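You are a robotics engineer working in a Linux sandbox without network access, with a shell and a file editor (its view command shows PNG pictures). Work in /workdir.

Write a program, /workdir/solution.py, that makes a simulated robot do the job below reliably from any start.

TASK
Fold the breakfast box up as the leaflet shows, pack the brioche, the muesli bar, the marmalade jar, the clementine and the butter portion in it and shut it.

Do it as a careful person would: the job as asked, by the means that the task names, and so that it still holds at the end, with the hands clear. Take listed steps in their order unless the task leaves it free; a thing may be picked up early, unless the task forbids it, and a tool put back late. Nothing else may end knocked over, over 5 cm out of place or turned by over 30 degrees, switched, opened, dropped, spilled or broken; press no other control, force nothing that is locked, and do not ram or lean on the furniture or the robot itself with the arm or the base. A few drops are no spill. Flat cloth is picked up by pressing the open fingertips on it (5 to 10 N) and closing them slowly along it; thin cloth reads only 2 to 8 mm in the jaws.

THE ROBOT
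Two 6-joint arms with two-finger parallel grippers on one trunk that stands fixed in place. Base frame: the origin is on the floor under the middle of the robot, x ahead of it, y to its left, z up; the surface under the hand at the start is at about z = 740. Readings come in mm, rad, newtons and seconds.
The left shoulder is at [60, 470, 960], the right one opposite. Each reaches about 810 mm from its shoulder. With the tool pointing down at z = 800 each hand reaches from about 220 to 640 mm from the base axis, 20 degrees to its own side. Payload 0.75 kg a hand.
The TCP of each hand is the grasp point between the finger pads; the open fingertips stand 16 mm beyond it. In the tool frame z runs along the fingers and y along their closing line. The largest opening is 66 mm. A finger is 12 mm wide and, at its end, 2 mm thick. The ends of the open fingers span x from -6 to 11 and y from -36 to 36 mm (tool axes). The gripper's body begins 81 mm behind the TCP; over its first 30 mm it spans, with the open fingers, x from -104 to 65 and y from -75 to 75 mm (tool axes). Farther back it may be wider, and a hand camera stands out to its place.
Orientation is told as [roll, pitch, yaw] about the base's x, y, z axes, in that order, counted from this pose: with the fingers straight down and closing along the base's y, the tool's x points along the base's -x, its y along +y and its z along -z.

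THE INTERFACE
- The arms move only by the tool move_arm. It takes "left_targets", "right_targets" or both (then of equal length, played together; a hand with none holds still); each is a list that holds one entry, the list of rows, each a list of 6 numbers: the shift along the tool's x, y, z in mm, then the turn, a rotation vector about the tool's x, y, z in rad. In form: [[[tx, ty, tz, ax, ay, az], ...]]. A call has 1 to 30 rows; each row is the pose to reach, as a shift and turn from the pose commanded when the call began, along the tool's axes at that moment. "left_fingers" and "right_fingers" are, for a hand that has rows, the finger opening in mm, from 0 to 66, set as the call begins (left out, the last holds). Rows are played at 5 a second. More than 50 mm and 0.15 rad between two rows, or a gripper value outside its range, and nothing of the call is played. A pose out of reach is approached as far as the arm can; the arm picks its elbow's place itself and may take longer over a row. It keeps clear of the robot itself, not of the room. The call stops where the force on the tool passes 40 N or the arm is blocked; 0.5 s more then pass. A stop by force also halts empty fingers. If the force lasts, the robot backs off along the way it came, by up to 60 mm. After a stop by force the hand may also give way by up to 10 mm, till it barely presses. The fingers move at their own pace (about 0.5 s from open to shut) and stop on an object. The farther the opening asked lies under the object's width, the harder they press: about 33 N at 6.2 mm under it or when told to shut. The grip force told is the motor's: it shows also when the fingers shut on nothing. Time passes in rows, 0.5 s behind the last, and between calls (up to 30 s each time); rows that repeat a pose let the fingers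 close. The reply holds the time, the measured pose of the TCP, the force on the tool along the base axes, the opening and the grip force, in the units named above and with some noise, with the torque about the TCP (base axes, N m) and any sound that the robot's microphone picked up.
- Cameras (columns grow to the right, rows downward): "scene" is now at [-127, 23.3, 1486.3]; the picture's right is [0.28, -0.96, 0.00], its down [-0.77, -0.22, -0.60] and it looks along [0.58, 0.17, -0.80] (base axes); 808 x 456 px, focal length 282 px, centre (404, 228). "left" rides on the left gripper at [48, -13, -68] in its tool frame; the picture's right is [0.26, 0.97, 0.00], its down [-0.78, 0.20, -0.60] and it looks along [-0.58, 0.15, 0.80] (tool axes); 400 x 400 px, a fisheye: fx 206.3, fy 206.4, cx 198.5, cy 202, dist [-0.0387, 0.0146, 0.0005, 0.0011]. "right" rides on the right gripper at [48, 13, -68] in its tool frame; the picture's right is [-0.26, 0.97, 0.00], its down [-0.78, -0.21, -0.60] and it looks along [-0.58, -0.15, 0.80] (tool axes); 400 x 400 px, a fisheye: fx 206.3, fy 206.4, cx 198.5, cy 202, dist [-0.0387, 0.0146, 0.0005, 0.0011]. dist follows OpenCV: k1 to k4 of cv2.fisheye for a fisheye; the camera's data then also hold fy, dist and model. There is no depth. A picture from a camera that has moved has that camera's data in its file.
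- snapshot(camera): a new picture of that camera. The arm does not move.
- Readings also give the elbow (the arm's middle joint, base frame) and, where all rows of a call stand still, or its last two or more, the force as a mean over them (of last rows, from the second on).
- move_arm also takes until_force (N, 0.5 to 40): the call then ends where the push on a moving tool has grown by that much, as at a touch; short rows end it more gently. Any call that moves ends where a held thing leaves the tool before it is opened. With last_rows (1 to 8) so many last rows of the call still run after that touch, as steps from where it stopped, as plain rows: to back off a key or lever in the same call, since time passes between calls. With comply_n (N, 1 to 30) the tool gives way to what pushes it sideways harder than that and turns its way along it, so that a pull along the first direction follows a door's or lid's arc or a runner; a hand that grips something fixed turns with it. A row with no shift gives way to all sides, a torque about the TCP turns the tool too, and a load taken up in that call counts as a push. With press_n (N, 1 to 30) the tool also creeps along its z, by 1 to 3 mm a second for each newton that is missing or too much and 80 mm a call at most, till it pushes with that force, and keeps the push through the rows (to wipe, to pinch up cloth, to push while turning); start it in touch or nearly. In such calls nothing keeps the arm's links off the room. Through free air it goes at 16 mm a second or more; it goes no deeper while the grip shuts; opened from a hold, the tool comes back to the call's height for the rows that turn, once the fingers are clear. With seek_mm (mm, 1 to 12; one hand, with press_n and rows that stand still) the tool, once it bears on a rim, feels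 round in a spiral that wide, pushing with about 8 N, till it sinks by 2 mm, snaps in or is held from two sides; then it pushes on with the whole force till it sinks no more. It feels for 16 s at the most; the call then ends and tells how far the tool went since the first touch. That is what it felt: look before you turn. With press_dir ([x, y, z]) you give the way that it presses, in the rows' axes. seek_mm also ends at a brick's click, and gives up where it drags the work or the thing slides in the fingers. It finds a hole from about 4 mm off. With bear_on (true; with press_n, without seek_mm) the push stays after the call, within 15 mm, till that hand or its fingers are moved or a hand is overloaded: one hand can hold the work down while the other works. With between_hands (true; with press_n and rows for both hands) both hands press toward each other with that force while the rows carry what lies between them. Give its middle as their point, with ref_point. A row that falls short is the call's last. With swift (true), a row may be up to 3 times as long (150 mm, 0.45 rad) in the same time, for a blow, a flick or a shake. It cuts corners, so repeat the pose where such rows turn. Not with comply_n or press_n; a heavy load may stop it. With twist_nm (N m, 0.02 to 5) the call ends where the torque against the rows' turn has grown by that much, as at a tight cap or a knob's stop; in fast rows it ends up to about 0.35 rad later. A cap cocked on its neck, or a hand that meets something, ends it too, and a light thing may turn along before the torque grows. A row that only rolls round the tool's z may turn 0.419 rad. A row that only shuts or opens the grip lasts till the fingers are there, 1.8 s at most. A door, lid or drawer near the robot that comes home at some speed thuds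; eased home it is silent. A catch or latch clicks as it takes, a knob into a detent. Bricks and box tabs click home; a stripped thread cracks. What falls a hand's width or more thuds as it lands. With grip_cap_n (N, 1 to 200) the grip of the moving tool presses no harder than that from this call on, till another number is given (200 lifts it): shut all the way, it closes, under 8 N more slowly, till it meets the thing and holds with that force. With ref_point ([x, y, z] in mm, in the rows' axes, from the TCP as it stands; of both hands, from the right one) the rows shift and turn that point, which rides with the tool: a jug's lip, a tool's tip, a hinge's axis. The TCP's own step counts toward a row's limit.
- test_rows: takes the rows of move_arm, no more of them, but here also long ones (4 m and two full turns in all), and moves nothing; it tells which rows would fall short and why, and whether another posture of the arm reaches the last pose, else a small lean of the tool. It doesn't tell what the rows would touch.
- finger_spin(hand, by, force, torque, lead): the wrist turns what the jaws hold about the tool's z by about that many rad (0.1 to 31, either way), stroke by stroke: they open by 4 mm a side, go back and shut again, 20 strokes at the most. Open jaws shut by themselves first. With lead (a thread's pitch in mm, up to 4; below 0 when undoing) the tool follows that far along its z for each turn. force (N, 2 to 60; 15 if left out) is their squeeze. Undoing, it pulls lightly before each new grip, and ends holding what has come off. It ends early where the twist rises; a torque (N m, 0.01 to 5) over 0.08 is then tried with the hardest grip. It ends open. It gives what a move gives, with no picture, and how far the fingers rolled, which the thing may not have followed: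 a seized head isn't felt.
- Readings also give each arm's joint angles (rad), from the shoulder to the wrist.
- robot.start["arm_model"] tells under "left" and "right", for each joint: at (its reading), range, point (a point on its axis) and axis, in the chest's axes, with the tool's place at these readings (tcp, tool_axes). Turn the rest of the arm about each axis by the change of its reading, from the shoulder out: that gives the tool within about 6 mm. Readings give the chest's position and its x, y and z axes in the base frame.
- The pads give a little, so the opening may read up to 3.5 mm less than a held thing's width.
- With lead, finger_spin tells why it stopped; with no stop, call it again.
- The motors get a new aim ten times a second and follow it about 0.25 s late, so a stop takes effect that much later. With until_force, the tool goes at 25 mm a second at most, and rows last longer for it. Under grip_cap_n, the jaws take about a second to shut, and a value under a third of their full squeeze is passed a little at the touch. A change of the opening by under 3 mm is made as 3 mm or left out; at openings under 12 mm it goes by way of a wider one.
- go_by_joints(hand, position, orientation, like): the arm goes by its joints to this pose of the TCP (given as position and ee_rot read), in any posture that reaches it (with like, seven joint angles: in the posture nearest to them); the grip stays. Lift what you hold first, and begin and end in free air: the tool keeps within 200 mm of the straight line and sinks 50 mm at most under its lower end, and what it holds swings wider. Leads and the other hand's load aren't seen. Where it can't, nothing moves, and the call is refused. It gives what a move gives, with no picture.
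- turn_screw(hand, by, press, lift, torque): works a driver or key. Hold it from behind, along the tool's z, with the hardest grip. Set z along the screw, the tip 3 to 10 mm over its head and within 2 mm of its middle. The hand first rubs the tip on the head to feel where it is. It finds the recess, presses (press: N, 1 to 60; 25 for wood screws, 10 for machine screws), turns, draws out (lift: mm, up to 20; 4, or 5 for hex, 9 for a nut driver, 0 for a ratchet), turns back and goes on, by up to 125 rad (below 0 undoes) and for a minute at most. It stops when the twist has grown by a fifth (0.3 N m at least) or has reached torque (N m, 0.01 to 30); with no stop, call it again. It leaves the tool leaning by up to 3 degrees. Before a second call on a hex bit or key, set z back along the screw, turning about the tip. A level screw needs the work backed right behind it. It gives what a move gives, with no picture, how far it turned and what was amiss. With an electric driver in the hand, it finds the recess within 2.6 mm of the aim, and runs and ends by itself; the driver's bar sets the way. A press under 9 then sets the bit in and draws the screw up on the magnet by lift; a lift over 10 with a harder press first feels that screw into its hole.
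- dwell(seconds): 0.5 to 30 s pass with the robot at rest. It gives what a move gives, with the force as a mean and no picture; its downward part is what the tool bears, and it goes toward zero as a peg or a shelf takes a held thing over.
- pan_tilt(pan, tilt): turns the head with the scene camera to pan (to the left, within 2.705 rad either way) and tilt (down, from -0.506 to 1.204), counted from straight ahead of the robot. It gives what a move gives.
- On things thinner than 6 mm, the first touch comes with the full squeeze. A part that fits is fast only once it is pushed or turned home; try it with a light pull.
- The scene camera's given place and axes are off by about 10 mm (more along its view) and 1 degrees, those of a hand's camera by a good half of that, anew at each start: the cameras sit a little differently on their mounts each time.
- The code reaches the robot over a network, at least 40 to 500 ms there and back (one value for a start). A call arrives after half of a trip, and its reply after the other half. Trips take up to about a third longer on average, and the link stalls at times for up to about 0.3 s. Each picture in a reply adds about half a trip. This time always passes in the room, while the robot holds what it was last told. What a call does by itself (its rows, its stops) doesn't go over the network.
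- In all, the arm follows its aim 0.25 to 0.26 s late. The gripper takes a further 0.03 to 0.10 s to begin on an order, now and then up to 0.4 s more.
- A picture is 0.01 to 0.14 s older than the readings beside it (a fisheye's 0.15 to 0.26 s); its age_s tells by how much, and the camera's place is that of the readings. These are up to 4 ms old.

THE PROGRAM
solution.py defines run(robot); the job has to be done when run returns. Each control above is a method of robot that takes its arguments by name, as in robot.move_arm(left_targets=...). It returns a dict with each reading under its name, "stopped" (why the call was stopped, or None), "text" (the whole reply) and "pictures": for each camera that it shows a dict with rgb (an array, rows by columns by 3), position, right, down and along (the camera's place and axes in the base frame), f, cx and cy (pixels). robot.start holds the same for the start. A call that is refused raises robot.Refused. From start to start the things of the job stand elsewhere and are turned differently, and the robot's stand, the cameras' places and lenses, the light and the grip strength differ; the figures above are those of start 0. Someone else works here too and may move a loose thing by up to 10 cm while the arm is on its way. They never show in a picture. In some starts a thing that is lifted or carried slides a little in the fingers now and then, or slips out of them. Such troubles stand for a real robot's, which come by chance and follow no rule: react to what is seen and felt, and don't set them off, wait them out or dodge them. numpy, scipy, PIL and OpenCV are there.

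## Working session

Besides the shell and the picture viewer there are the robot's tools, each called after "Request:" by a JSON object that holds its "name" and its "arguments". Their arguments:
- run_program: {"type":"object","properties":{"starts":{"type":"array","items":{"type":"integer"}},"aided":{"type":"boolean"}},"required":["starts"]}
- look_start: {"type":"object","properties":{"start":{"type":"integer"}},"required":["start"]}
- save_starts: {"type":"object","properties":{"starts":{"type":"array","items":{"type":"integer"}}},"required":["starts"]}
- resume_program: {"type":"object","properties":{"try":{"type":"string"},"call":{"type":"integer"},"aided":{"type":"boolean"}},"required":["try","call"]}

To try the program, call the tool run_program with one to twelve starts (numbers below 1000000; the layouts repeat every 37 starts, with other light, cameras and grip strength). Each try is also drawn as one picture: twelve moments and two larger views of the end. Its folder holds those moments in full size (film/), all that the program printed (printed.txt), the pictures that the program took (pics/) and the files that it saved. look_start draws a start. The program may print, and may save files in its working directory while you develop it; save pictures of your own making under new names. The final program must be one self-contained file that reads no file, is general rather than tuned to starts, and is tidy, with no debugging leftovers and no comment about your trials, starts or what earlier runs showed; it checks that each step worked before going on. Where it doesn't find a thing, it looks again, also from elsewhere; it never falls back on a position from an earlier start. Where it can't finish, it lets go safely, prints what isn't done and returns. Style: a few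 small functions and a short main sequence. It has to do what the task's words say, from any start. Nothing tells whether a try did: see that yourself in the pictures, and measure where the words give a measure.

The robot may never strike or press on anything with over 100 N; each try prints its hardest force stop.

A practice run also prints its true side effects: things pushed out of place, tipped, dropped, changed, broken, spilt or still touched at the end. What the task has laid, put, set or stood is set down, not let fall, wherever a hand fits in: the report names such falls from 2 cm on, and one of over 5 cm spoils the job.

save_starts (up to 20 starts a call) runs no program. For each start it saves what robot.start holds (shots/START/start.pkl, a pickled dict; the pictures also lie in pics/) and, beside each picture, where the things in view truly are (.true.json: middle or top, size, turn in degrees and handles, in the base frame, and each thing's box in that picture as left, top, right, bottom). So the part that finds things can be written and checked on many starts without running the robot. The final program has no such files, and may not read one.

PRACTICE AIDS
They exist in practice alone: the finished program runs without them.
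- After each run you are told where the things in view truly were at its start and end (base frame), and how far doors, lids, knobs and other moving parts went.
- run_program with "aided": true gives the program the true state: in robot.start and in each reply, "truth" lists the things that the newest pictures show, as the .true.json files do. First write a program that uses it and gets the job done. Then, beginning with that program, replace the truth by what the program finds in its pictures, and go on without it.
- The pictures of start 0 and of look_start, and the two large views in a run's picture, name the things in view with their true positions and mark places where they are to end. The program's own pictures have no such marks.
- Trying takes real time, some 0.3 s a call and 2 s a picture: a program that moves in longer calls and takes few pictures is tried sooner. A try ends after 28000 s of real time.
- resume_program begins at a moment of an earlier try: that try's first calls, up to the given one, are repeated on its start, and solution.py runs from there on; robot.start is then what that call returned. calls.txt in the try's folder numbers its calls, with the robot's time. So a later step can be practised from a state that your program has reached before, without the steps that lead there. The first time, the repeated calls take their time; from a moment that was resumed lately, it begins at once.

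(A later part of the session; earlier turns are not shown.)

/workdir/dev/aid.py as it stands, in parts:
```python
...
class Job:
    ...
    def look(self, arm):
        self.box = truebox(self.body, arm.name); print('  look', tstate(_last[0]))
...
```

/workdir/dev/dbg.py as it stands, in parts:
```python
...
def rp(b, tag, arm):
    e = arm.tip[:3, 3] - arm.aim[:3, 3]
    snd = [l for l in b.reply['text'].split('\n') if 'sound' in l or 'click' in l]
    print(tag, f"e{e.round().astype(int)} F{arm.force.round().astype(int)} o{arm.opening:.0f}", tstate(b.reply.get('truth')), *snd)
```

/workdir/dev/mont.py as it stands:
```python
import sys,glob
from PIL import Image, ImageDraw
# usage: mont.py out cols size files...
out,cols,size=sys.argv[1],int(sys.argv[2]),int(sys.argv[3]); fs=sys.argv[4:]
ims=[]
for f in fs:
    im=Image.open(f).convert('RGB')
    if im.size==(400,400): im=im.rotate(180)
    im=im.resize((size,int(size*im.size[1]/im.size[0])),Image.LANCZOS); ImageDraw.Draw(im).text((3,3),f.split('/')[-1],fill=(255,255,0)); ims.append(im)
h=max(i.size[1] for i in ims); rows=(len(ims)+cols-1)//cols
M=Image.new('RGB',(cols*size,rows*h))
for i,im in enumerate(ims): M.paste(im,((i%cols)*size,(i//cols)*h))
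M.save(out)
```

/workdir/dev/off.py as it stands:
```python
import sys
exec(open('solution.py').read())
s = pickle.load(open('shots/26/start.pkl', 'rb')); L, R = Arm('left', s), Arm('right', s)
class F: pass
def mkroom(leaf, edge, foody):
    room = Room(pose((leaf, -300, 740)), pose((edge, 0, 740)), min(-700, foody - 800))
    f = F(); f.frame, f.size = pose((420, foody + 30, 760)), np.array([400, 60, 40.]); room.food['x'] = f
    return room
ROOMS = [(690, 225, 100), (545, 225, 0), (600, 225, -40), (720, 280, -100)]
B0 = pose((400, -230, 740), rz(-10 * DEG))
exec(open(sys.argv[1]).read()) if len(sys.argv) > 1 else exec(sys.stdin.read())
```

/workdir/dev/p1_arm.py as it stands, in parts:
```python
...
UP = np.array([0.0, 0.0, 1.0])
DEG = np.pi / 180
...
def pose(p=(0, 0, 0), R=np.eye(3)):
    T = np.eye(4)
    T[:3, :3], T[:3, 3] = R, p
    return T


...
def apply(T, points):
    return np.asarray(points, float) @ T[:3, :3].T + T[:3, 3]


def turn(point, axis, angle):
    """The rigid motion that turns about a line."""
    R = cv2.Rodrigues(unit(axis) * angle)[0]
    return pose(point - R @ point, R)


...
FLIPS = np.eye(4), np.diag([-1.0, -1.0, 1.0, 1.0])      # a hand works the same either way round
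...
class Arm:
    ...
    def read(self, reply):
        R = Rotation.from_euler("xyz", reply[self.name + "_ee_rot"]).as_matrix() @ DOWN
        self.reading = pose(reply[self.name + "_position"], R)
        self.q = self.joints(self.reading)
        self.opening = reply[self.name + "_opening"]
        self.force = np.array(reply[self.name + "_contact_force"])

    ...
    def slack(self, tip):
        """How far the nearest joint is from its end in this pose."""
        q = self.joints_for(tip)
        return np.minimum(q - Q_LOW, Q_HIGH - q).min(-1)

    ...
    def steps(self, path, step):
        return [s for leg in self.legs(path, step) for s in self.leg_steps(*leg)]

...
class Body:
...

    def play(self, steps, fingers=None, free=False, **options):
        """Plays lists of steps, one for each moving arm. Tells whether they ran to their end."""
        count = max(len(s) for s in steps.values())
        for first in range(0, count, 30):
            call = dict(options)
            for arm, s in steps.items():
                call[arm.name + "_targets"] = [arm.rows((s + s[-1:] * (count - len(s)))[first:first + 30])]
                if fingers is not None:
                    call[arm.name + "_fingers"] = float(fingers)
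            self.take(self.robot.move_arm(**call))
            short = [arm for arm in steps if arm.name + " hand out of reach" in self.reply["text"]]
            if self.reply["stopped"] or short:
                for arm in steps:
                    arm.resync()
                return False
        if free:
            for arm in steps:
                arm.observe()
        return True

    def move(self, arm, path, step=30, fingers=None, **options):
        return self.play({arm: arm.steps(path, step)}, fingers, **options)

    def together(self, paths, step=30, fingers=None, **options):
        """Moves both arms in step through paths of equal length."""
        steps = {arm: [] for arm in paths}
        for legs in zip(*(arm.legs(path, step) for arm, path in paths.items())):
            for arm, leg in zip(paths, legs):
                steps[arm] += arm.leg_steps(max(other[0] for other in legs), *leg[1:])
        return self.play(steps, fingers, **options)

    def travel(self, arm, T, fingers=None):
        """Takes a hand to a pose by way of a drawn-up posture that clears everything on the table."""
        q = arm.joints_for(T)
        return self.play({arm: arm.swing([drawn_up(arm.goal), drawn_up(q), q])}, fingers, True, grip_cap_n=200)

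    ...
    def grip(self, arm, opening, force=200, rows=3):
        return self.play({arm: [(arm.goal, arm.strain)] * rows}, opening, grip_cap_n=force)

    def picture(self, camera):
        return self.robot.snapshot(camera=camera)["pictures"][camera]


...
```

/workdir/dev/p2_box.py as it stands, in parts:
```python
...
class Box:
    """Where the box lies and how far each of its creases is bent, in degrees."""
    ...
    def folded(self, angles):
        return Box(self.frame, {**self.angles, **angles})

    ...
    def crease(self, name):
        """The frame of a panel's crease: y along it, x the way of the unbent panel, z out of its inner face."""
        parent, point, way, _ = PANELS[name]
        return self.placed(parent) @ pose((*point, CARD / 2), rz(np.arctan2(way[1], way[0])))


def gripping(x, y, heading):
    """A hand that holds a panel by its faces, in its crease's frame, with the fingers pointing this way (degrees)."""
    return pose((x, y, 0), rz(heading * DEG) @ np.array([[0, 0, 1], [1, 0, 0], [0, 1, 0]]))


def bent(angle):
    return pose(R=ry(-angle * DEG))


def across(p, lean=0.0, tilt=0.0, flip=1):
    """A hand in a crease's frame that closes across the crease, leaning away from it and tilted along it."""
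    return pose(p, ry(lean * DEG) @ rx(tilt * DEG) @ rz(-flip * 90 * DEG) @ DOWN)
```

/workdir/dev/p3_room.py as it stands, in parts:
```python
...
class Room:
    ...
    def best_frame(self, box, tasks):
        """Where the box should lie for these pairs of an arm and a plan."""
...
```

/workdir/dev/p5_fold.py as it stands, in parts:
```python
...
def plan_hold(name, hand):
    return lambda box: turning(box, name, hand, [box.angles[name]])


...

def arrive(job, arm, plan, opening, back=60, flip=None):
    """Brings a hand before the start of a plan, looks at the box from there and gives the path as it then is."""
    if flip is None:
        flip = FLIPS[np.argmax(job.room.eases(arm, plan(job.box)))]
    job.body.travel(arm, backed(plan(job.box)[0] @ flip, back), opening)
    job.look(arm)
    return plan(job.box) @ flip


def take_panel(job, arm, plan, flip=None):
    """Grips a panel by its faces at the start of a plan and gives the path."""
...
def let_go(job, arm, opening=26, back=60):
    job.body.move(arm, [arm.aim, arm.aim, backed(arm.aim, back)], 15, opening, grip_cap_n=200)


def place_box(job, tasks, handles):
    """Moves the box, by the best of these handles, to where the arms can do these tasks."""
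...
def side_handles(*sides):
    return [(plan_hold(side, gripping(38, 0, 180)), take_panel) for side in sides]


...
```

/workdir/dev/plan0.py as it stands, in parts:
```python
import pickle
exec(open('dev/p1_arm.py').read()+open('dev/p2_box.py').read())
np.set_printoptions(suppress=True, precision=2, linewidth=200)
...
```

Request:
{"name": "resume_program", "arguments": {"try": "023_start26", "call": 28, "aided": true}}

```text
start 26: the program ran to its end; ended at 463 s after 140 calls; force stops 0; side effects: none; picture: runs/054_start26/film.png
truly, at the start (base frame, mm): breakfast box middle [423.0, -117.0, 741.0], turned 168.0 degrees; brioche middle [413.0, 219.0, 757.0], turned -7.0 degrees; breakfast box inside top [422.0, -119.0, 743.0], turned 168.0 degrees; muesli bar middle [411.0, 337.0, 749.0], turned 127.0 degrees; marmalade jar middle [664.0, 177.0, 760.0], turned 74.0 degrees; clementine middle [554.0, 393.0, 759.0], turned 70.0 degrees; butter portion middle [271.0, 197.0, 748.0], turned 11.0 degrees; breakfast box right side middle [295.0, -90.0, 741.0], turned to 0.0 degrees (shut 90.0, open 0.0); breakfast box right front ear middle [320.0, 30.0, 741.0], turned to -0.0 degrees (shut 90.0, open 0.0); breakfast box right back ear middle [270.0, -210.0, 741.0], turned to 0.0 degrees (shut 90.0, open 0.0); breakfast box front wall middle [449.0, 6.0, 741.0], turned to -0.0 degrees (shut 90.0, open 0.0); breakfast box wall top middle [455.0, 38.0, 741.0], turned to -0.0 degrees (shut 90.0, open 0.0); breakfast box back wall middle [397.0, -240.0, 741.0], turned to -0.0 degrees (shut 90.0, open 0.0); breakfast box inner wall middle [462.0, 69.0, 741.0], turned to -0.0 degrees (shut 90.0, open 0.0); breakfast box right lid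 wing middle [254.0, -337.0, 741.0], turned to 0.0 degrees (shut 90.0, open 0.0); breakfast box left side middle [551.0, -144.0, 741.0], turned to 0.0 degrees (shut 90.0, open 0.0)
truly, at the end (base frame, mm): breakfast box middle [424.0, -272.0, 742.0], turned -161.0 degrees; brioche middle [413.0, 219.0, 757.0], turned -7.0 degrees; breakfast box inside top [424.0, -274.0, 743.0], turned -161.0 degrees; muesli bar middle [411.0, 337.0, 749.0], turned 127.0 degrees; marmalade jar middle [664.0, 177.0, 760.0], turned 74.0 degrees; clementine middle [554.0, 393.0, 759.0], turned 70.0 degrees; butter portion middle [271.0, 197.0, 748.0], turned 11.0 degrees; breakfast box right back ear middle [385.0, -397.0, 772.0], turned to 64.3 degrees (shut 90.0, open 0.0); breakfast box back wall middle [464.0, -391.0, 742.0], turned to 0.0 degrees (shut 90.0, open 0.0); breakfast box right side middle [326.0, -305.0, 771.0], turned to 86.7 degrees (shut 90.0, open 0.0); breakfast box left back ear middle [530.0, -345.0, 773.0], turned to 70.9 degrees (shut 90.0, open 0.0); breakfast box right lid wing middle [390.0, -547.0, 742.0], turned to 0.2 degrees (shut 90.0, open 0.0); breakfast box lid middle [503.0, -506.0, 741.0], turned to -0.0 degrees (shut 90.0, open 0.0); breakfast box left side middle [523.0, -239.0, 771.0], turned to 83.8 degrees (shut 90.0, open 0.0); breakfast box right front ear middle [321.0, -200.0, 772.0], turned to 75.0 degrees (shut 90.0, open 0.0); breakfast box left lid wing middle [617.0, -471.0, 742.0], turned to 0.9 degrees (shut 90.0, open 0.0)
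truly, parts that move: breakfast box right side turns from 90 (shut) to 0 (open) degrees: 0 at the start, 0 to 148.3 on the way, 86.7 at the end; breakfast box right front ear turns from 90 (shut) to 0 (open) degrees: -0 at the start, -28.8 to 131.2 on the way, 75 at the end; breakfast box right back ear turns from 90 (shut) to 0 (open) degrees: 0 at the start, -28.2 to 118.2 on the way, 64.3 at the end; breakfast box front wall turns from 90 (shut) to 0 (open) degrees: -0 at the start, -7.2 to 0.9 on the way, 0.2 at the end; breakfast box wall top turns from 90 (shut) to 0 (open) degrees: -0 at the start, -0 to 5.5 on the way, 0.9 at the end; breakfast box back wall turns from 90 (shut) to 0 (open) degrees: -0 at the start, -5.7 to 1.7 on the way, 0 at the end; breakfast box inner wall turns from 90 (shut) to 0 (open) degrees: -0 at the start, -0.2 to 1.2 on the way, 1.1 at the end; breakfast box right lid wing turns from 90 (shut) to 0 (open) degrees: 0 at the start, 0 to 0.2 on the way, 0.2 at the end
  look box[420, -247, 742] -7 t0 
pinch e[ 0 -3  1] F[-10  -3  22] o60 box[420, -247, 742] -7 t0 farBE=3 
roll e[ 5 -3  2] F[-12  -5  16] o57 box[422, -249, 742] -6 t0 farBE=52 
  look box[422, -243, 742] -6 t0 farBE=25 
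frame [ 425. -280.] -21 foot 1.0 [1.0, 2.1, 1.0] 0s
  look box[422, -243, 742] -6 t0 
  look box[424, -279, 742] -20 t0 
frame [ 424. -279.] -21 foot 1.0 [1.0, 2.1, 1.0] 0s
  look box[424, -279, 742] -20 t0 
  look box[419, -274, 742] -23 t0 farBE=20 far=27 
  look box[419, -274, 742] -23 t0 
  look box[382, -268, 742] -18 t0 farBE=26 far=44 
  look box[382, -268, 742] -18 t0 
shut e[ 1  0 -2] F[ 6  2 -3] o2 box[381, -266, 742] -18 t0 far=84 
over e[ 1 -1  0] F[ 5 -6 28] o2 box[380, -264, 741] -18 t0 far=141 farBE=-6 farFE=-7 
  look box[383, -269, 742] -18 t0 far=86 farBE=-4 farFE=-11 
frame [ 395. -280.] -7 foot 1.1 [1.1, 1.5, 2.1, 3.5] 0s
  look box[383, -269, 742] -18 t0 
  look box[397, -281, 742] -7 t0 
frame [ 397. -281.] -7 foot 1.1 [1.1, 1.6, 2.1, 3.4] 0s
  look box[397, -281, 742] -7 t0 
pinch e[3 0 1] F[ 3  6 13] o62 box[397, -281, 742] -7 t0 nearFE=4 
roll e[3 0 2] F[-1 -2 22] o58 box[397, -282, 742] -7 t0 nearFE=52 
  look box[388, -290, 742] -9 t0 nearFE=26 
  look box[388, -290, 742] -9 t0 
  look box[417, -294, 742] -7 t0 nearFE=23 near=27 
  look box[417, -294, 742] -7 t0 
  look box[460, -289, 742] -1 t0 nearFE=25 near=44 
  look box[460, -289, 742] -1 t0 
shut e[ 3 -1  0] F[-2 -2  4] o4 box[470, -288, 741] 0 t0 near=78 
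over e[15  2  1] F[-14  -6  30] o2 box[475, -287, 741] -1 t0 near=142 nearFE=-8 nearBE=-8 
  look box[462, -287, 742] 0 t0 near=86 nearFE=-4 nearBE=-12 
frame [ 440. -300.] 7 foot 1.2 [1.1, 2.7, 3.4, 2.4, 2.7] 0s
  look box[462, -287, 742] 0 t0 
  look box[438, -299, 742] 7 t0 
frame [ 438. -299.] 7 foot 1.2 [1.2, 2.7, 3.4, 2.3, 2.7] 0s
  look box[438, -299, 742] 7 t0 
over e[0 0 0] F[-7 -4  0] o2 box[443, -302, 742] 9 t0 farFE=129 
  look box[444, -303, 742] 9 t0 farFE=75 
over e[ 0  1 -2] F[-8 -2  1] o2 box[451, -294, 742] 5 t0 farBE=127 far=84 
  look box[452, -293, 742] 5 t0 
over e[1 1 0] F[ 5  3 -2] o2 box[452, -292, 741] 5 t0 nearFE=131 
  look box[452, -293, 742] 5 t0 farBE=71 nearFE=75 
over e[ 0  0 -2] F[ 5  1 -3] o2 box[425, -273, 742] 19 t0 nearBE=118 
  look box[424, -272, 742] 19 t0 nearBE=64
```

```bash
cd /workdir; cat dev/e35.py; cat runs/050_start26/printed.txt | cut -c1-170
```

```text
def run(robot):
    b, L, R = setup(robot, 26)
    box = truebox(b, 'scene'); W = box.frame; tip = lambda a: W @ turn(np.array([0, -388, 0]), (1, 0, 0), a * DEG)
    H = box.crease('far'); T0 = R.tip; G = lambda a: inv(W) @ H @ bent(a - 71) @ inv(H) @ T0
    b.together({R: [tip(4) @ G(68)], L: [raised(L.tip, -30)]}, step=10); L.observe(); rp(b, 'tilt', R)
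    F = box.crease('front'); U = -10
    def at(x, z, lean, w=0, f=None): return F @ across((x, -U, z), lean, -np.interp(lean, (0, 15, 30, 45, 55), (38, 33, 22, 5, 0)), f or flip) @ pose((0, w / 2 * (f or flip), 0))
    def arc(a, r=108): return r * np.cos(a * DEG) + 3 * np.sin(a * DEG), r * np.sin(a * DEG) - 3 * np.cos(a * DEG)
    def over(a, s=40):
        t = min(a, 90) * DEG; a *= DEG
        return -6.9 * np.sin(t) - s * np.sin(a) + 2 * np.cos(a), 58 + 6.9 * np.cos(t) + s * np.cos(a) + 2 * np.sin(a)
    key = [(108, 3, 55), (*arc(45), 50), (*arc(90), 45), (*over(30), 35), (*over(60), 25), (*over(90), 15, 66), (*over(180), 0, 10)]
    for f in (1, -1): print([float(round(L.slack(at(*k, f=f)), 2)) for k in key], [float(round(L.joints_for(at(*k, f=f))[5], 2)) for k in key])
    flip = 1
    b.swing(L, at(160, 110, 50), 0); b.move(L, [at(140, 16, 55)], step=15, free=True); b.move(L, [at(109, 10, 55)], step=10); b.picture('left')
    b.together({L: [at(*arc(20), 55)], R: [(W @ G(95), -5 * UP)]}, step=8); rp(b, 20, L)
    for a in (55, 90):
        b.move(L, [at(*arc(x, 105), 55 - x / 9) for x in np.linspace(a - 35, a, 5)[1:]], step=8); rp(b, a, L)
    if tang(b, 'front') < 20: return
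    for a in (30, 60, 90):
        b.move(L, [at(*over(x), 45 - x / 3) for x in np.linspace(a - 30, a, 4)[1:]], step=8); rp(b, a, L)
    b.picture('right'); b.picture('left')
    for w in (12, 24, 36, 48, 60): b.move(L, [at(*over(90), 15, w)], fingers=w)
    rp(b, 'open', L)
    for a in (105, 120, 135, 150, 165, 180):
        x, z = over(a); w = min(60, -x + 3 + (180 - a) / 6)
        b.move(L, [at(x, z, (180 - a) / 6, w)] * 2, fingers=w, step=8); rp(b, a, L)
    b.grip(L, 0, rows=1); rp(b, 'shut', L); b.picture('right'); let_go(b, L); let_go(b, R); b.picture('right')
tilt e[-2  1 -4] F[ 6  2 -5] o2 box[388, -190, 756] -25 t6 far=62 farBE=82 farFE=84 nearBE=82 near=71 
[-0.01, 0.19, 0.16, 0.26, 0.25, 0.26, 0.15] [-0.26, -0.1, 0.2, 0.39, 0.69, 0.94, 1.13]
[0.03, 0.04, 0.08, 0.28, 0.27, 0.28, 0.16] [2.84, 3.01, -2.97, -2.77, -2.44, -2.17, -1.98]
20 e[ 2  5 -5] F[12 -7 -8] o0 box[387, -190, 742] -25 t0 inner=6 far=91 top=7 front=13 nearFE=84 
55 e[ 8  8 -3] F[ 4  0 -5] o0 box[388, -190, 741] -25 t0 inner=8 top=9 front=42 farFE=88 
90 e[10  7 -2] F[-10  11   2] o0 box[388, -190, 741] -25 t0 inner=7 top=8 front=79 
30 e[14  9  0] F[ 8 -7  0] o0 box[388, -190, 741] -25 t0 front=90 farFE=90 nearFE=92 
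60 e[21 10  6] F[-4 12  6] o0 box[387, -192, 741] -24 t0 inner=13 top=28 nearFE=98 
90 e[19  6 14] F[-6 15 11] o0 box[387, -192, 741] -24 t0 top=61 nearFE=116 near=75 
open e[ 9 -2 16] F[  6 -12   2] o60 box[386, -193, 741] -24 t0 top=64 inner=10 
105 e[ 7 -5 22] F[-7 13 14] o60 box[386, -193, 741] -24 t0 inner=16 nearFE=118 near=79 
120 e[ 6 -9 30] F[-9 15 19] o55 box[387, -194, 741] -24 t0 inner=18 
135 e[  4 -14  37] F[-7 12 19] o48 box[387, -194, 741] -24 t0 inner=20 nearFE=121 near=81 
150 e[  3 -18  42] F[-6  9 22] o40 box[387, -194, 741] -24 t0 inner=22 top=65 
165 e[  4 -17  44] F[-9 15 24] o30 box[387, -194, 741] -24 t0 top=67 inner=26 nearFE=125 near=86 
180 e[  4 -19  45] F[-8 12 23] o26 box[387, -195, 741] -24 t0 
shut e[  5 -17  45] F[-9 14 25] o21 box[387, -195, 741] -24 t0 top=71 nearFE=127 near=90 
let go e[ 3  3 -2] F[ 1  0 -4] o30 box[380, -186, 741] -23 t0 inner=15 top=49 front=74 nearFE=84 near=73 
let go e[-1  2 -3] F[ 2  0 -4] o30 box[377, -191, 741] -23 t0 front=70 far=73 farFE=84 
```

```bash
cd /workdir; cat > dev/p6_front.py <<'EOF'


# ---------------------------------------------------------------- the front wall

def rocked(box, angle):
    """The box with its front lifted, while the end of its lid stays on the table."""
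    return Box(box.frame @ turn(np.array([0, -388, 0]), (1, 0, 0), angle * DEG), box.angles)


def plough_track():
    """For the left fingertip, in the front crease's frame: rocking, place, lean, opening and force."""
    for a in range(0, 91, 6):
        p = apply(bent(a), (104, 0, -2 - max(0, 20 * np.sin((58 - a) * DEG) - 3)))
        yield max(0, 7 - a / 5), p, 48 - a / 15, 0, 2.5 * bent(a)[:3, 2]
    for a in range(6, 181, 6):
        p = (0, 0, 58) + apply(bent(90 + min(a, 90)), (6.9, 0, 0)) + apply(bent(90 + a), (np.interp(a, (120, 180), (40, 32)), 0, -1.5))
        opening = np.interp(a, (54, 96, 120, 180), (0, 60, 55, 12))
        yield 0, p, np.interp(a, (0, 90, 180), (42, 15, 0)), opening, min(6, 2.5 + a / 4) * bent(90 + a)[:3, 2]


def plan_plough(box):
    return np.array([rocked(box, rock).crease("front") @ across(p + (0, 10, 0), lean, -np.interp(lean, (0, 15, 30, 45), (38, 33, 22, 5)))
                     @ pose((0, opening / 2, 0)) for rock, p, lean, opening, _ in plough_track()])


def plan_steady(box):
    """The right hand rocks the box by its far side, sets it down and leans that side in as a stop for the front wall."""
    rest = box.angles["far"]
    return np.array([rocked(box, rock).crease("far") @ bent(np.interp(rock, (0, 2), (95, rest - 3))) @ gripping(38, -45, 180)
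                     for rock, *_ in plough_track()])


def fold_front(job):
    body, left, right = job.body, job.body.left, job.body.right
    place_box(job, [(left, plan_plough), (right, plan_steady)], side_handles("far", "near"))
    hand = take_panel(job, right, plan_hold("far", gripping(38, -45, 180)))[0]
    steady = plan_steady(job.box)
    steady = steady @ max(FLIPS, key=lambda flip: (steady[0] @ flip)[:3, 0] @ hand[:3, 0])
    body.move(right, [steady[0]], 10)
    path = arrive(job, left, plan_plough, 0, 50, look=False)
    body.move(left, [path[0]], 10); rp(body, 'under', left)
    track = list(plough_track()); R = job.box.crease("front")[:3, :3]
    for i in range(1, len(path)):
        body.together({left: [(path[i], R @ track[i][4])], right: [(steady[i], -5 * UP * (track[i][0] == 0))]}, 8, {left: track[i][3]})
        if i % 3 == 0: rp(body, 6 * i, left)
        if i == 30: body.picture('right'); body.picture('left')
    body.move(left, [left.aim] * 3, fingers=0); rp(body, 'shut', left); body.picture('right'); body.picture('left')
    let_go(job, left); let_go(job, right); job.look(left)
EOF
python - <<'EOF'
s=open('dev/p1_arm.py').read()
s=s.replace("""                if fingers is not None:
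                    call[arm.name + "_fingers"] = float(fingers)
""","""                if fingers.get(arm) is not None:
                    call[arm.name + "_fingers"] = float(fingers[arm])
""")
s=s.replace("def play(self, steps, fingers=None,","def play(self, steps, fingers={},")
s=s.replace("arm.steps(path, step)}, fingers,","arm.steps(path, step)}, {arm: fingers},")
s=s.replace("def together(self, paths, step=30, fingers=None,","def together(self, paths, step=30, fingers={},")
s=s.replace("q])}, fingers, True","q])}, {arm: fingers}, True")
s=s.replace("* rows}, opening,","* rows}, {arm: opening},")
open('dev/p1_arm.py','w').write(s)
s=open('dev/p5_fold.py').read()
s=s.replace("back=60, flip=None):\n    \"\"\"Brings","back=60, flip=None, look=True):\n    \"\"\"Brings").replace("""opening)
    job.look(arm)
    return plan""","""opening)
    if look:
        job.look(arm)
    return plan""")
open('dev/p5_fold.py','w').write(s)
EOF
sed -i 's#dev/p5_fold.py#dev/p5_fold.py dev/p6_front.py#' mk
cat > dev/e38.py <<'EOF'
FOODY = 40
def run(robot):
    job = Job(robot, 26, {'far': 84, 'near': 86, 'far front ear': 75, 'near front ear': 75, 'far back ear': 71, 'near back ear': 64})
    fold_front(job)
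EOF
./mk dev/e38.py;  python dev/off.py <<'EOF'
for r in ROOMS:
    room=mkroom(*r)
    box=Box(B0).folded({'far':84,'near':84})
    F=room.best_frame(box,[(L,plan_plough),(R,plan_steady)])
    P=plan_plough(Box(F,box.angles)); print([L.slack(P@f)[::4].round(2)*10 for f in FLIPS])
P=plan_plough(Box(np.eye(4),box.angles)); print(P[::3,:3,3]); print(P[30])
EOF
```

```text
frame [ 380. -180.] -14 foot 1.1 [1.1, 3.6] 0s
[array([4.6, 4.5, 4.6, 4.6, 4.3, 4.1, 3.5, 3.1, 2.7, 2.3, 2. , 1.8]), array([ 1.1,  2. ,  1. , -0.7,  1.8,  4.3,  3.6,  3.1,  2.8,  2.4,  2.1,  1.9])]Traceback (most recent call last):
  File "/workdir/dev/off.py", line 11, in <module>
    exec(open(sys.argv[1]).read()) if len(sys.argv) > 1 else exec(sys.stdin.read())
                                                             ~~~~^^^^^^^^^^^^^^^^^^
  File "<string>", line 2, in <module>
  File "/workdir/dev/off.py", line 7, in mkroom
    f = F(); f.frame, f.size = pose((420, foody + 30, 760)), np.array([400, 60, 40.]); room.food['x'] = f
TypeError: 'numpy.ndarray' object is not callable
```

Request:
{"name": "resume_program", "arguments": {"try": "054_start26", "call": 140, "aided": true}}

```text
start 26: the program ran to its end; ended at 466 s after 68 calls; force stops 0; side effects: none; picture: runs/055_start26/film.png
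truly, at the start (base frame, mm): breakfast box middle [423.0, -117.0, 741.0], turned 168.0 degrees; brioche middle [413.0, 219.0, 757.0], turned -7.0 degrees; breakfast box inside top [422.0, -119.0, 743.0], turned 168.0 degrees; muesli bar middle [411.0, 337.0, 749.0], turned 127.0 degrees; marmalade jar middle [664.0, 177.0, 760.0], turned 74.0 degrees; clementine middle [554.0, 393.0, 759.0], turned 70.0 degrees; butter portion middle [271.0, 197.0, 748.0], turned 11.0 degrees; breakfast box right side middle [295.0, -90.0, 741.0], turned to 0.0 degrees (shut 90.0, open 0.0); breakfast box right front ear middle [320.0, 30.0, 741.0], turned to -0.0 degrees (shut 90.0, open 0.0); breakfast box right back ear middle [270.0, -210.0, 741.0], turned to 0.0 degrees (shut 90.0, open 0.0); breakfast box front wall middle [449.0, 6.0, 741.0], turned to -0.0 degrees (shut 90.0, open 0.0); breakfast box wall top middle [455.0, 38.0, 741.0], turned to -0.0 degrees (shut 90.0, open 0.0); breakfast box back wall middle [397.0, -240.0, 741.0], turned to -0.0 degrees (shut 90.0, open 0.0); breakfast box inner wall middle [462.0, 69.0, 741.0], turned to -0.0 degrees (shut 90.0, open 0.0); breakfast box right lid wing middle [254.0, -337.0, 741.0], turned to 0.0 degrees (shut 90.0, open 0.0); breakfast box left side middle [551.0, -144.0, 741.0], turned to 0.0 degrees (shut 90.0, open 0.0)
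truly, at the end (base frame, mm): breakfast box middle [376.0, -203.0, 742.0], turned 159.0 degrees; brioche middle [413.0, 219.0, 757.0], turned -7.0 degrees; breakfast box inside top [376.0, -205.0, 743.0], turned 159.0 degrees; muesli bar middle [411.0, 337.0, 749.0], turned 127.0 degrees; marmalade jar middle [664.0, 177.0, 760.0], turned 74.0 degrees; clementine middle [554.0, 393.0, 759.0], turned 70.0 degrees; butter portion middle [271.0, 197.0, 748.0], turned 11.0 degrees; breakfast box right front ear middle [320.0, -51.0, 770.0], turned to -4.3 degrees (shut 90.0, open 0.0); breakfast box left side middle [473.0, -240.0, 771.0], turned to 86.2 degrees (shut 90.0, open 0.0); breakfast box front wall middle [421.0, -85.0, 742.0], turned to -0.0 degrees (shut 90.0, open 0.0); breakfast box left back ear middle [431.0, -355.0, 770.0], turned to -3.8 degrees (shut 90.0, open 0.0); breakfast box wall top middle [432.0, -55.0, 742.0], turned to 0.8 degrees (shut 90.0, open 0.0); breakfast box right side middle [279.0, -166.0, 771.0], turned to 85.1 degrees (shut 90.0, open 0.0); breakfast box left front ear middle [482.0, -135.0, 772.0], turned to 74.6 degrees (shut 90.0, open 0.0); breakfast box inner wall middle [444.0, -25.0, 742.0], turned to 0.9 degrees (shut 90.0, open 0.0); breakfast box back wall middle [331.0, -321.0, 741.0], turned to 0.0 degrees (shut 90.0, open 0.0)
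truly, parts that move: breakfast box right side turns from 90 (shut) to 0 (open) degrees: 0 at the start, 0 to 148.3 on the way, 85.1 at the end; breakfast box right front ear turns from 90 (shut) to 0 (open) degrees: -0 at the start, -28.8 to 52.1 on the way, -4.3 at the end; breakfast box right back ear turns from 90 (shut) to 0 (open) degrees: 0 at the start, -28.2 to 0.1 on the way, -12 at the end; breakfast box front wall turns from 90 (shut) to 0 (open) degrees: -0 at the start, -7.2 to 0.9 on the way, -0 at the end; breakfast box wall top turns from 90 (shut) to 0 (open) degrees: -0 at the start, -0 to 5.5 on the way, 0.8 at the end; breakfast box back wall turns from 90 (shut) to 0 (open) degrees: -0 at the start, -5.7 to 1.7 on the way, 0 at the end; breakfast box inner wall turns from 90 (shut) to 0 (open) degrees: -0 at the start, -0.2 to 1.2 on the way, 0.9 at the end; breakfast box right lid wing turns from 90 (shut) to 0 (open) degrees: 0 at the start, 0 to 0.1 on the way, 0.1 at the end
frame [ 380. -200.] -21 foot 0.6 [0.8, 3.9, 3.4] 1s
  look box[444, -303, 742] 9 t0 far=84 farFE=75 farBE=-4 near=86 nearBE=-12 
  look box[378, -202, 742] -20 t0 
frame [ 378. -202.] -20 foot 0.6 [0.8, 3.8, 3.3] 1s
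  look box[378, -202, 742] -20 t0 
under e[ 4  1 -1] F[-7  7  2] o0 box[378, -204, 769] -21 t12 far=70 nearFE=-4 
18 e[ 3 -4  6] F[1 0 2] o0 box[378, -203, 755] -21 t6 far=74 
36 e[-1 -5  4] F[-7  6  3] o0 box[376, -203, 741] -21 t0 far=92 
54 e[-5 -6  2] F[ 1 -1 -4] o0 box[376, -203, 741] -21 t0 
72 e[-6 -8  1] F[-7  8  1] o0 box[376, -203, 741] -21 t0 
90 e[-6 -8  0] F[-10   9   2] o0 box[376, -203, 741] -21 t0 
108 e[-24 -15  -4] F[  7 -10  -3] o0 box[376, -203, 741] -21 t0 
126 e[-20 -11  -9] F[-6  9  2] o0 box[376, -203, 741] -21 t0 
144 e[-15  -5 -13] F[-6 13  0] o0 box[376, -203, 741] -21 t0 
162 e[ -6   0 -15] F[0 1 2] o26 box[376, -203, 741] -21 t0 
180 e[  2   8 -17] F[ 1 -3  2] o51 box[376, -203, 741] -21 t0 
198 e[ 13  18 -18] F[-6 12  2] o57 box[376, -203, 741] -21 t0 
216 e[ 20  24 -18] F[-5 12  3] o51 box[376, -203, 742] -21 t0 
234 e[ 26  26 -14] F[-5  9  2] o38 box[376, -203, 742] -21 t0 
252 e[ 32  29 -11] F[-4  8  2] o25 box[376, -203, 742] -21 t0 
270 e[34 28 -6] F[-3  6  2] o12 box[376, -203, 742] -21 t0 
shut e[ 2 -2 -2] F[-1  2 -3] o0 box[376, -203, 741] -21 t0 
  look box[376, -203, 742] -21 t0 far=86
```

```bash
cd /workdir; tail -1 runs/054_start26/calls.txt; sed -i 's/np.interp(rock, (0, 2), (95, rest - 3))/np.interp(rock, (0, 1.5), (95, rest - 16))/' dev/p6_front.py; ./mk dev/e38.py
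```

```text
168 462.3 s snapshot
```

Request:
{"name": "resume_program", "arguments": {"try": "054_start26", "call": 168, "aided": true}}

```text
start 26: the program ran to its end; ended at 555 s after 68 calls; force stops 0; side effects: none; picture: runs/056_start26/film.png
truly, at the start (base frame, mm): breakfast box middle [423.0, -117.0, 741.0], turned 168.0 degrees; brioche middle [413.0, 219.0, 757.0], turned -7.0 degrees; breakfast box inside top [422.0, -119.0, 743.0], turned 168.0 degrees; muesli bar middle [411.0, 337.0, 749.0], turned 127.0 degrees; marmalade jar middle [664.0, 177.0, 760.0], turned 74.0 degrees; clementine middle [554.0, 393.0, 759.0], turned 70.0 degrees; butter portion middle [271.0, 197.0, 748.0], turned 11.0 degrees; breakfast box right side middle [295.0, -90.0, 741.0], turned to 0.0 degrees (shut 90.0, open 0.0); breakfast box right front ear middle [320.0, 30.0, 741.0], turned to -0.0 degrees (shut 90.0, open 0.0); breakfast box right back ear middle [270.0, -210.0, 741.0], turned to 0.0 degrees (shut 90.0, open 0.0); breakfast box front wall middle [449.0, 6.0, 741.0], turned to -0.0 degrees (shut 90.0, open 0.0); breakfast box wall top middle [455.0, 38.0, 741.0], turned to -0.0 degrees (shut 90.0, open 0.0); breakfast box back wall middle [397.0, -240.0, 741.0], turned to -0.0 degrees (shut 90.0, open 0.0); breakfast box inner wall middle [462.0, 69.0, 741.0], turned to -0.0 degrees (shut 90.0, open 0.0); breakfast box right lid wing middle [254.0, -337.0, 741.0], turned to 0.0 degrees (shut 90.0, open 0.0); breakfast box left side middle [551.0, -144.0, 741.0], turned to 0.0 degrees (shut 90.0, open 0.0)
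truly, at the end (base frame, mm): breakfast box middle [378.0, -206.0, 742.0], turned 160.0 degrees; brioche middle [413.0, 219.0, 757.0], turned -7.0 degrees; breakfast box inside top [378.0, -207.0, 743.0], turned 160.0 degrees; marmalade jar middle [664.0, 177.0, 760.0], turned 74.0 degrees; clementine middle [554.0, 393.0, 759.0], turned 70.0 degrees; butter portion middle [271.0, 197.0, 748.0], turned 11.0 degrees; breakfast box right front ear middle [343.0, -85.0, 772.0], turned to 74.9 degrees (shut 90.0, open 0.0); breakfast box left side middle [475.0, -241.0, 771.0], turned to 86.5 degrees (shut 90.0, open 0.0); breakfast box left back ear middle [414.0, -328.0, 772.0], turned to 70.9 degrees (shut 90.0, open 0.0); breakfast box front wall middle [422.0, -88.0, 742.0], turned to -0.0 degrees (shut 90.0, open 0.0); breakfast box wall top middle [433.0, -57.0, 742.0], turned to 0.8 degrees (shut 90.0, open 0.0); breakfast box right side middle [281.0, -170.0, 771.0], turned to 86.6 degrees (shut 90.0, open 0.0); breakfast box inner wall middle [444.0, -28.0, 742.0], turned to 0.9 degrees (shut 90.0, open 0.0); breakfast box left front ear middle [484.0, -137.0, 772.0], turned to 74.6 degrees (shut 90.0, open 0.0); breakfast box back wall middle [335.0, -324.0, 741.0], turned to 0.0 degrees (shut 90.0, open 0.0); breakfast box right back ear middle [270.0, -279.0, 772.0], turned to 64.3 degrees (shut 90.0, open 0.0)
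truly, parts that move: breakfast box right side turns from 90 (shut) to 0 (open) degrees: 0 at the start, 0 to 87.3 on the way, 86.6 at the end; breakfast box right front ear turns from 90 (shut) to 0 (open) degrees: -0 at the start, -4.4 to 131.2 on the way, 74.9 at the end; breakfast box right back ear turns from 90 (shut) to 0 (open) degrees: 0 at the start, -12.6 to 118.2 on the way, 64.3 at the end; breakfast box front wall turns from 90 (shut) to 0 (open) degrees: -0 at the start, -0.2 to 0.2 on the way, -0 at the end; breakfast box wall top turns from 90 (shut) to 0 (open) degrees: -0 at the start, -0 to 1 on the way, 0.8 at the end; breakfast box back wall turns from 90 (shut) to 0 (open) degrees: -0 at the start, -0.4 to 1.3 on the way, 0 at the end; breakfast box inner wall turns from 90 (shut) to 0 (open) degrees: -0 at the start, -0 to 1.1 on the way, 0.9 at the end; breakfast box right lid wing turns from 90 (shut) to 0 (open) degrees: 0 at the start, 0 to 0.2 on the way, 0.2 at the end
frame [ 380. -200.] -21 foot 0.6 [0.8, 3.0, 3.3] 1s
  look box[424, -272, 742] 19 t0 far=84 farBE=71 farFE=75 nearFE=75 nearBE=64 near=87 
  look box[380, -203, 742] -20 t0 
frame [ 380. -203.] -20 foot 0.7 [0.7, 3.0, 3.3] 1s
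  look box[380, -203, 742] -20 t0 
under e[2 2 0] F[-7  7  2] o0 box[381, -207, 770] -21 t12 far=58 
18 e[ 1 -2  7] F[ 2 -1  2] o0 box[379, -207, 755] -20 t6 far=63 
36 e[-3 -4  4] F[-6  6  2] o0 box[379, -206, 741] -20 t0 far=92 
54 e[-4 -6  5] F[ 2  0 -4] o0 box[378, -206, 741] -20 t0 
72 e[-8 -7  2] F[-7  8  1] o0 box[378, -206, 741] -20 t0 
90 e[-7 -7  1] F[-8  8  2] o0 box[378, -206, 741] -20 t0 
108 e[-26 -15  -1] F[  8 -11  -3] o0 box[378, -206, 741] -20 t0 
126 e[-22 -10  -6] F[-6 10  2] o0 box[378, -206, 741] -20 t0 
144 e[-16  -4 -12] F[-6 13  0] o0 box[378, -206, 741] -20 t0 
162 e[ -7   3 -16] F[-1  3  2] o26 box[378, -206, 741] -20 t0 
180 e[  2  10 -16] F[ 2 -3  2] o51 box[378, -206, 741] -20 t0 
198 e[ 12  18 -18] F[-6 12  2] o57 box[378, -206, 741] -20 t0 
216 e[ 18  24 -17] F[-5 12  3] o51 box[378, -206, 741] -20 t0 
234 e[ 26  29 -14] F[-4  9  1] o38 box[378, -206, 741] -20 t0 
252 e[ 30  31 -10] F[-6 13  2] o25 box[378, -206, 741] -20 t0 
270 e[32 29 -5] F[-6 13  3] o12 box[378, -206, 741] -20 t0 
shut e[ 2 -2  0] F[  6 -17  -5] o0 box[378, -206, 741] -20 t0 
  look box[378, -206, 742] -20 t0 far=86
```

```bash
cd /workdir; python - <<'EOF'
s=open('dev/p6_front.py').read()
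old=s[s.index("    for a in range(0, 91, 6):"):s.index("    for a in range(6, 181")]
new='''    for rock, a in [(10, 24), (7, 24), (4, 24), (1.5, 24)] + [(0, a) for a in range(24, 91, 6)]:
        yield rock, apply(bent(a), (103, 0, -1.5)), 48 - a / 15, 0, (2.5 - rock / 4) * bent(max(a, 45))[:3, 2]
'''
s=s.replace(old,new).replace('rocked(box, rock).crease("front")','box.crease("front")')
open('dev/p6_front.py','w').write(s)
EOF
./mk dev/e38.py
```

```text
(no output)
```

Request:
{"name": "resume_program", "arguments": {"try": "054_start26", "call": 168, "aided": true}}

```text
start 26: the program ran to its end; ended at 556 s after 68 calls; force stops 0; side effects: bb box inner is still touched; picture: runs/057_start26/film.png
truly, at the start (base frame, mm): breakfast box middle [423.0, -117.0, 741.0], turned 168.0 degrees; brioche middle [413.0, 219.0, 757.0], turned -7.0 degrees; breakfast box inside top [422.0, -119.0, 743.0], turned 168.0 degrees; muesli bar middle [411.0, 337.0, 749.0], turned 127.0 degrees; marmalade jar middle [664.0, 177.0, 760.0], turned 74.0 degrees; clementine middle [554.0, 393.0, 759.0], turned 70.0 degrees; butter portion middle [271.0, 197.0, 748.0], turned 11.0 degrees; breakfast box right side middle [295.0, -90.0, 741.0], turned to 0.0 degrees (shut 90.0, open 0.0); breakfast box right front ear middle [320.0, 30.0, 741.0], turned to -0.0 degrees (shut 90.0, open 0.0); breakfast box right back ear middle [270.0, -210.0, 741.0], turned to 0.0 degrees (shut 90.0, open 0.0); breakfast box front wall middle [449.0, 6.0, 741.0], turned to -0.0 degrees (shut 90.0, open 0.0); breakfast box wall top middle [455.0, 38.0, 741.0], turned to -0.0 degrees (shut 90.0, open 0.0); breakfast box back wall middle [397.0, -240.0, 741.0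], turned to -0.0 degrees (shut 90.0, open 0.0); breakfast box inner wall middle [462.0, 69.0, 741.0], turned to -0.0 degrees (shut 90.0, open 0.0); breakfast box right lid wing middle [254.0, -337.0, 741.0], turned to 0.0 degrees (shut 90.0, open 0.0); breakfast box left side middle [551.0, -144.0, 741.0], turned to 0.0 degrees (shut 90.0, open 0.0)
truly, at the end (base frame, mm): breakfast box middle [363.0, -226.0, 742.0], turned 166.0 degrees; brioche middle [413.0, 219.0, 757.0], turned -7.0 degrees; breakfast box inside top [363.0, -228.0, 743.0], turned 166.0 degrees; muesli bar middle [411.0, 337.0, 749.0], turned 127.0 degrees; marmalade jar middle [664.0, 177.0, 760.0], turned 74.0 degrees; clementine middle [554.0, 393.0, 759.0], turned 70.0 degrees; butter portion middle [271.0, 197.0, 748.0], turned 11.0 degrees; breakfast box inner wall middle [397.0, -92.0, 811.0], turned to 8.6 degrees (shut 90.0, open 0.0); breakfast box wall top middle [399.0, -88.0, 780.0], turned to 53.4 degrees (shut 90.0, open 0.0); breakfast box front wall middle [393.0, -110.0, 759.0], turned to 36.6 degrees (shut 90.0, open 0.0); breakfast box right front ear middle [313.0, -110.0, 775.0], turned to 75.7 degrees (shut 90.0, open 0.0); breakfast box left side middle [464.0, -252.0, 771.0], turned to 85.8 degrees (shut 90.0, open 0.0); breakfast box left back ear middle [412.0, -345.0, 772.0], turned to 70.9 degrees (shut 90.0, open 0.0); breakfast box left front ear middle [460.0, -150.0, 773.0], turned to 80.4 degrees (shut 90.0, open 0.0); breakfast box right side middle [261.0, -200.0, 770.0], turned to 80.9 degrees (shut 90.0, open 0.0); breakfast box back wall middle [332.0, -348.0, 741.0], turned to -0.0 degrees (shut 90.0, open 0.0)
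truly, parts that move: breakfast box right side turns from 90 (shut) to 0 (open) degrees: 0 at the start, 0 to 90.4 on the way, 80.9 at the end; breakfast box right front ear turns from 90 (shut) to 0 (open) degrees: -0 at the start, -0 to 97.1 on the way, 75.7 at the end; breakfast box right back ear turns from 90 (shut) to 0 (open) degrees: 0 at the start, 0 to 64.3 on the way, 64.3 at the end; breakfast box front wall turns from 90 (shut) to 0 (open) degrees: -0 at the start, -0 to 90.5 on the way, 36.6 at the end; breakfast box wall top turns from 90 (shut) to 0 (open) degrees: -0 at the start, -0 to 98.7 on the way, 53.4 at the end; breakfast box back wall turns from 90 (shut) to 0 (open) degrees: -0 at the start, -0.6 to 2.2 on the way, -0 at the end; breakfast box inner wall turns from 90 (shut) to 0 (open) degrees: -0 at the start, -0 to 23.9 on the way, 8.6 at the end; breakfast box right lid wing turns from 90 (shut) to 0 (open) degrees: 0 at the start, 0 to 0.2 on the way, 0.2 at the end
frame [ 380. -200.] -21 foot 0.6 [0.8, 2.9, 3.3] 1s
  look box[424, -272, 742] 19 t0 far=84 farBE=71 farFE=75 nearFE=75 nearBE=64 near=87 
  look box[379, -203, 742] -20 t0 
frame [ 379. -203.] -20 foot 0.7 [0.7, 2.9, 3.3] 0s
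  look box[379, -203, 742] -20 t0 
under e[ 6  6 -2] F[-6  8  4] o0 box[381, -210, 782] -22 t17 far=54 
18 e[2 0 2] F[ 2  0 -6] o0 box[378, -210, 763] -18 t6 inner=6 far=73 top=7 front=14 
36 e[-1  1 -3] F[ 2  0 -7] o0 box[375, -207, 745] -19 t2 inner=11 far=87 top=13 front=23 back=2 
54 e[ 0  0 -1] F[ 1  2 -4] o0 box[376, -206, 744] -19 t2 inner=9 far=92 top=9 front=44 nearFE=78 farFE=88 
72 e[ 1 -1  1] F[-8  9  1] o0 box[375, -206, 744] -18 t2 inner=6 top=8 front=63 nearFE=83 
90 e[ 0 -1  0] F[-7 10  1] o0 box[375, -207, 744] -18 t1 front=83 nearFE=88 near=79 
108 e[-10  -4  -3] F[ 4  1 -1] o0 box[372, -210, 743] -17 t1 inner=10 top=12 front=90 nearFE=92 farFE=90 
126 e[-6 -4 -3] F[-6 14  3] o0 box[371, -213, 742] -16 t0 inner=13 top=23 nearFE=93 back=-0 
144 e[-5 -3 -1] F[-4 12  4] o0 box[372, -213, 742] -16 t0 top=42 nearFE=96 
162 e[-6 -7  7] F[-3  6 14] o25 box[371, -214, 742] -16 t0 inner=24 top=46 
180 e[-11 -16  21] F[-4  0 20] o50 box[371, -214, 742] -16 t0 inner=20 top=70 front=80 nearFE=88 near=84 
198 e[-10 -11  26] F[-13  13  25] o59 box[371, -214, 742] -16 t0 inner=12 top=96 front=64 near=90 
216 e[ 30  30 -14] F[-3  9  2] o52 box[378, -216, 742] -19 t0 front=3 top=73 nearFE=76 near=87 
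234 e[ 32  33 -14] F[-6 14  3] o38 box[377, -213, 742] -19 t0 top=63 front=14 inner=9 
252 e[ 36  33 -10] F[ 3 -4  2] o26 box[377, -213, 741] -20 t0 
270 e[37 32 -4] F[-2  6  4] o14 box[377, -213, 742] -20 t0 top=71 inner=7 front=21 
shut e[39 25  1] F[ 8 -4  0] o2 box[379, -224, 742] -18 t0 top=68 inner=4 
  look box[363, -226, 742] -14 t0 inner=9 top=53 front=37 far=86 farFE=80 near=81
```

```bash
cd /workdir; ls runs/057_start26/film; sed -n '184,225p' runs/057_start26/calls.txt | tr '\n' ';' | sed 's/ s move_arm//g'; python dev/mont.py view/m.png 2 640 $(ls runs/057_start26/film/* | sed -n '7,10p')
```

```text
00_462s.png
01_462s.png
02_463s.png
03_463s.png
04_488s.png
05_488s.png
06_514s.png
07_514s.png
08_543s.png
09_543s.png
10_556s.png
11_556s.png
184 496.1;185 497.5;186 498.6;187 500.4;188 501.5;189 502.7;190 503.8;191 504.9;192 506.1;193 507.3;194 508.6;195 509.8;196 510.9;197 512.1;198 513.2;199 514.2;200 515.5;201 516.4;202 517.4;203 518.5;204 519.4;205 520.4;206 521.3;207 522.3;208 523.7;209 525.1;210 526.1;211 527.1;212 528.6;213 529.6;214 529.8 s snapshot;215 530.2 s snapshot;216 531.3;217 532.3;218 533.4;219 534.8;220 535.8;221 536.9;222 538.3;223 539.8;224 541.2;225 542.7;
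```

View /workdir/view/m.png

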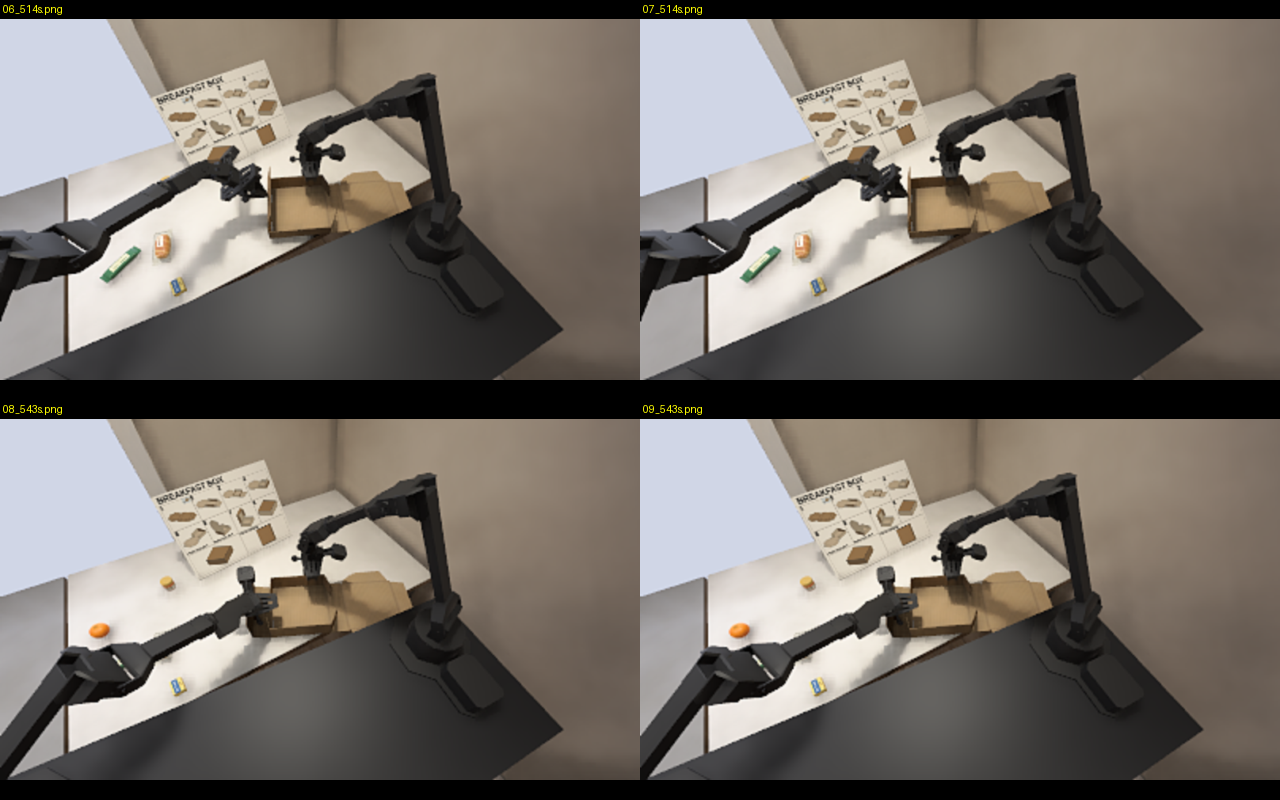

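```bash
cd /workdir; python - <<'EOF'
s=open('dev/p6_front.py').read()
old=s[s.index("    for rock, a in [(10"):s.index("def plan_plough")]
new='''    for rock, a in [(10, 24), (7, 24), (4, 24), (1.5, 24)] + [(0, a) for a in range(24, 91, 6)]:
        yield rock, apply(bent(a), (103, 0, -1.5)), 48 - a / 15, np.interp(a, (54, 90), (0, 66)), (2.5 - rock / 4) * bent(max(a, 45))[:3, 2]
    for a in range(6, 181, 6):
        p = (-6, 0, 58) + apply(bent(90 + min(a, 90)), (6.9, 0, 0)) + apply(bent(90 + a), (np.interp(a, (120, 180), (41, 34)), 0, -1.5))
        opening = np.interp(a, (84, 102, 120, 150, 180), (66, 58, 50, 32, 10))
        force = np.array([-np.interp(a, (0, 18, 90), (2.5, 5.5, 3)), 0, -6 * np.sin(a * DEG)])
        yield 0, p, np.interp(a, (0, 90, 180), (42, 15, 0)), opening, force


'''
s=s.replace(old,new).replace("(steady[i], -5 * UP * (track[i][0] == 0))","(steady[i], -7 * UP * (track[i][0] == 0) - R[:, 0] * track[i][4][0])")
s=s.replace("if i % 3 == 0: rp(body, 6 * i, left)","if i % 3 == 0 and i > 12: rp(body, 6 * i - 90, left)")
s=s.replace("body.move(left, [left.aim] * 3, fingers=0)","body.grip(left, 0)")
open('dev/p6_front.py','w').write(s)
EOF
./mk dev/e38.py
```

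```text
(no output)
```

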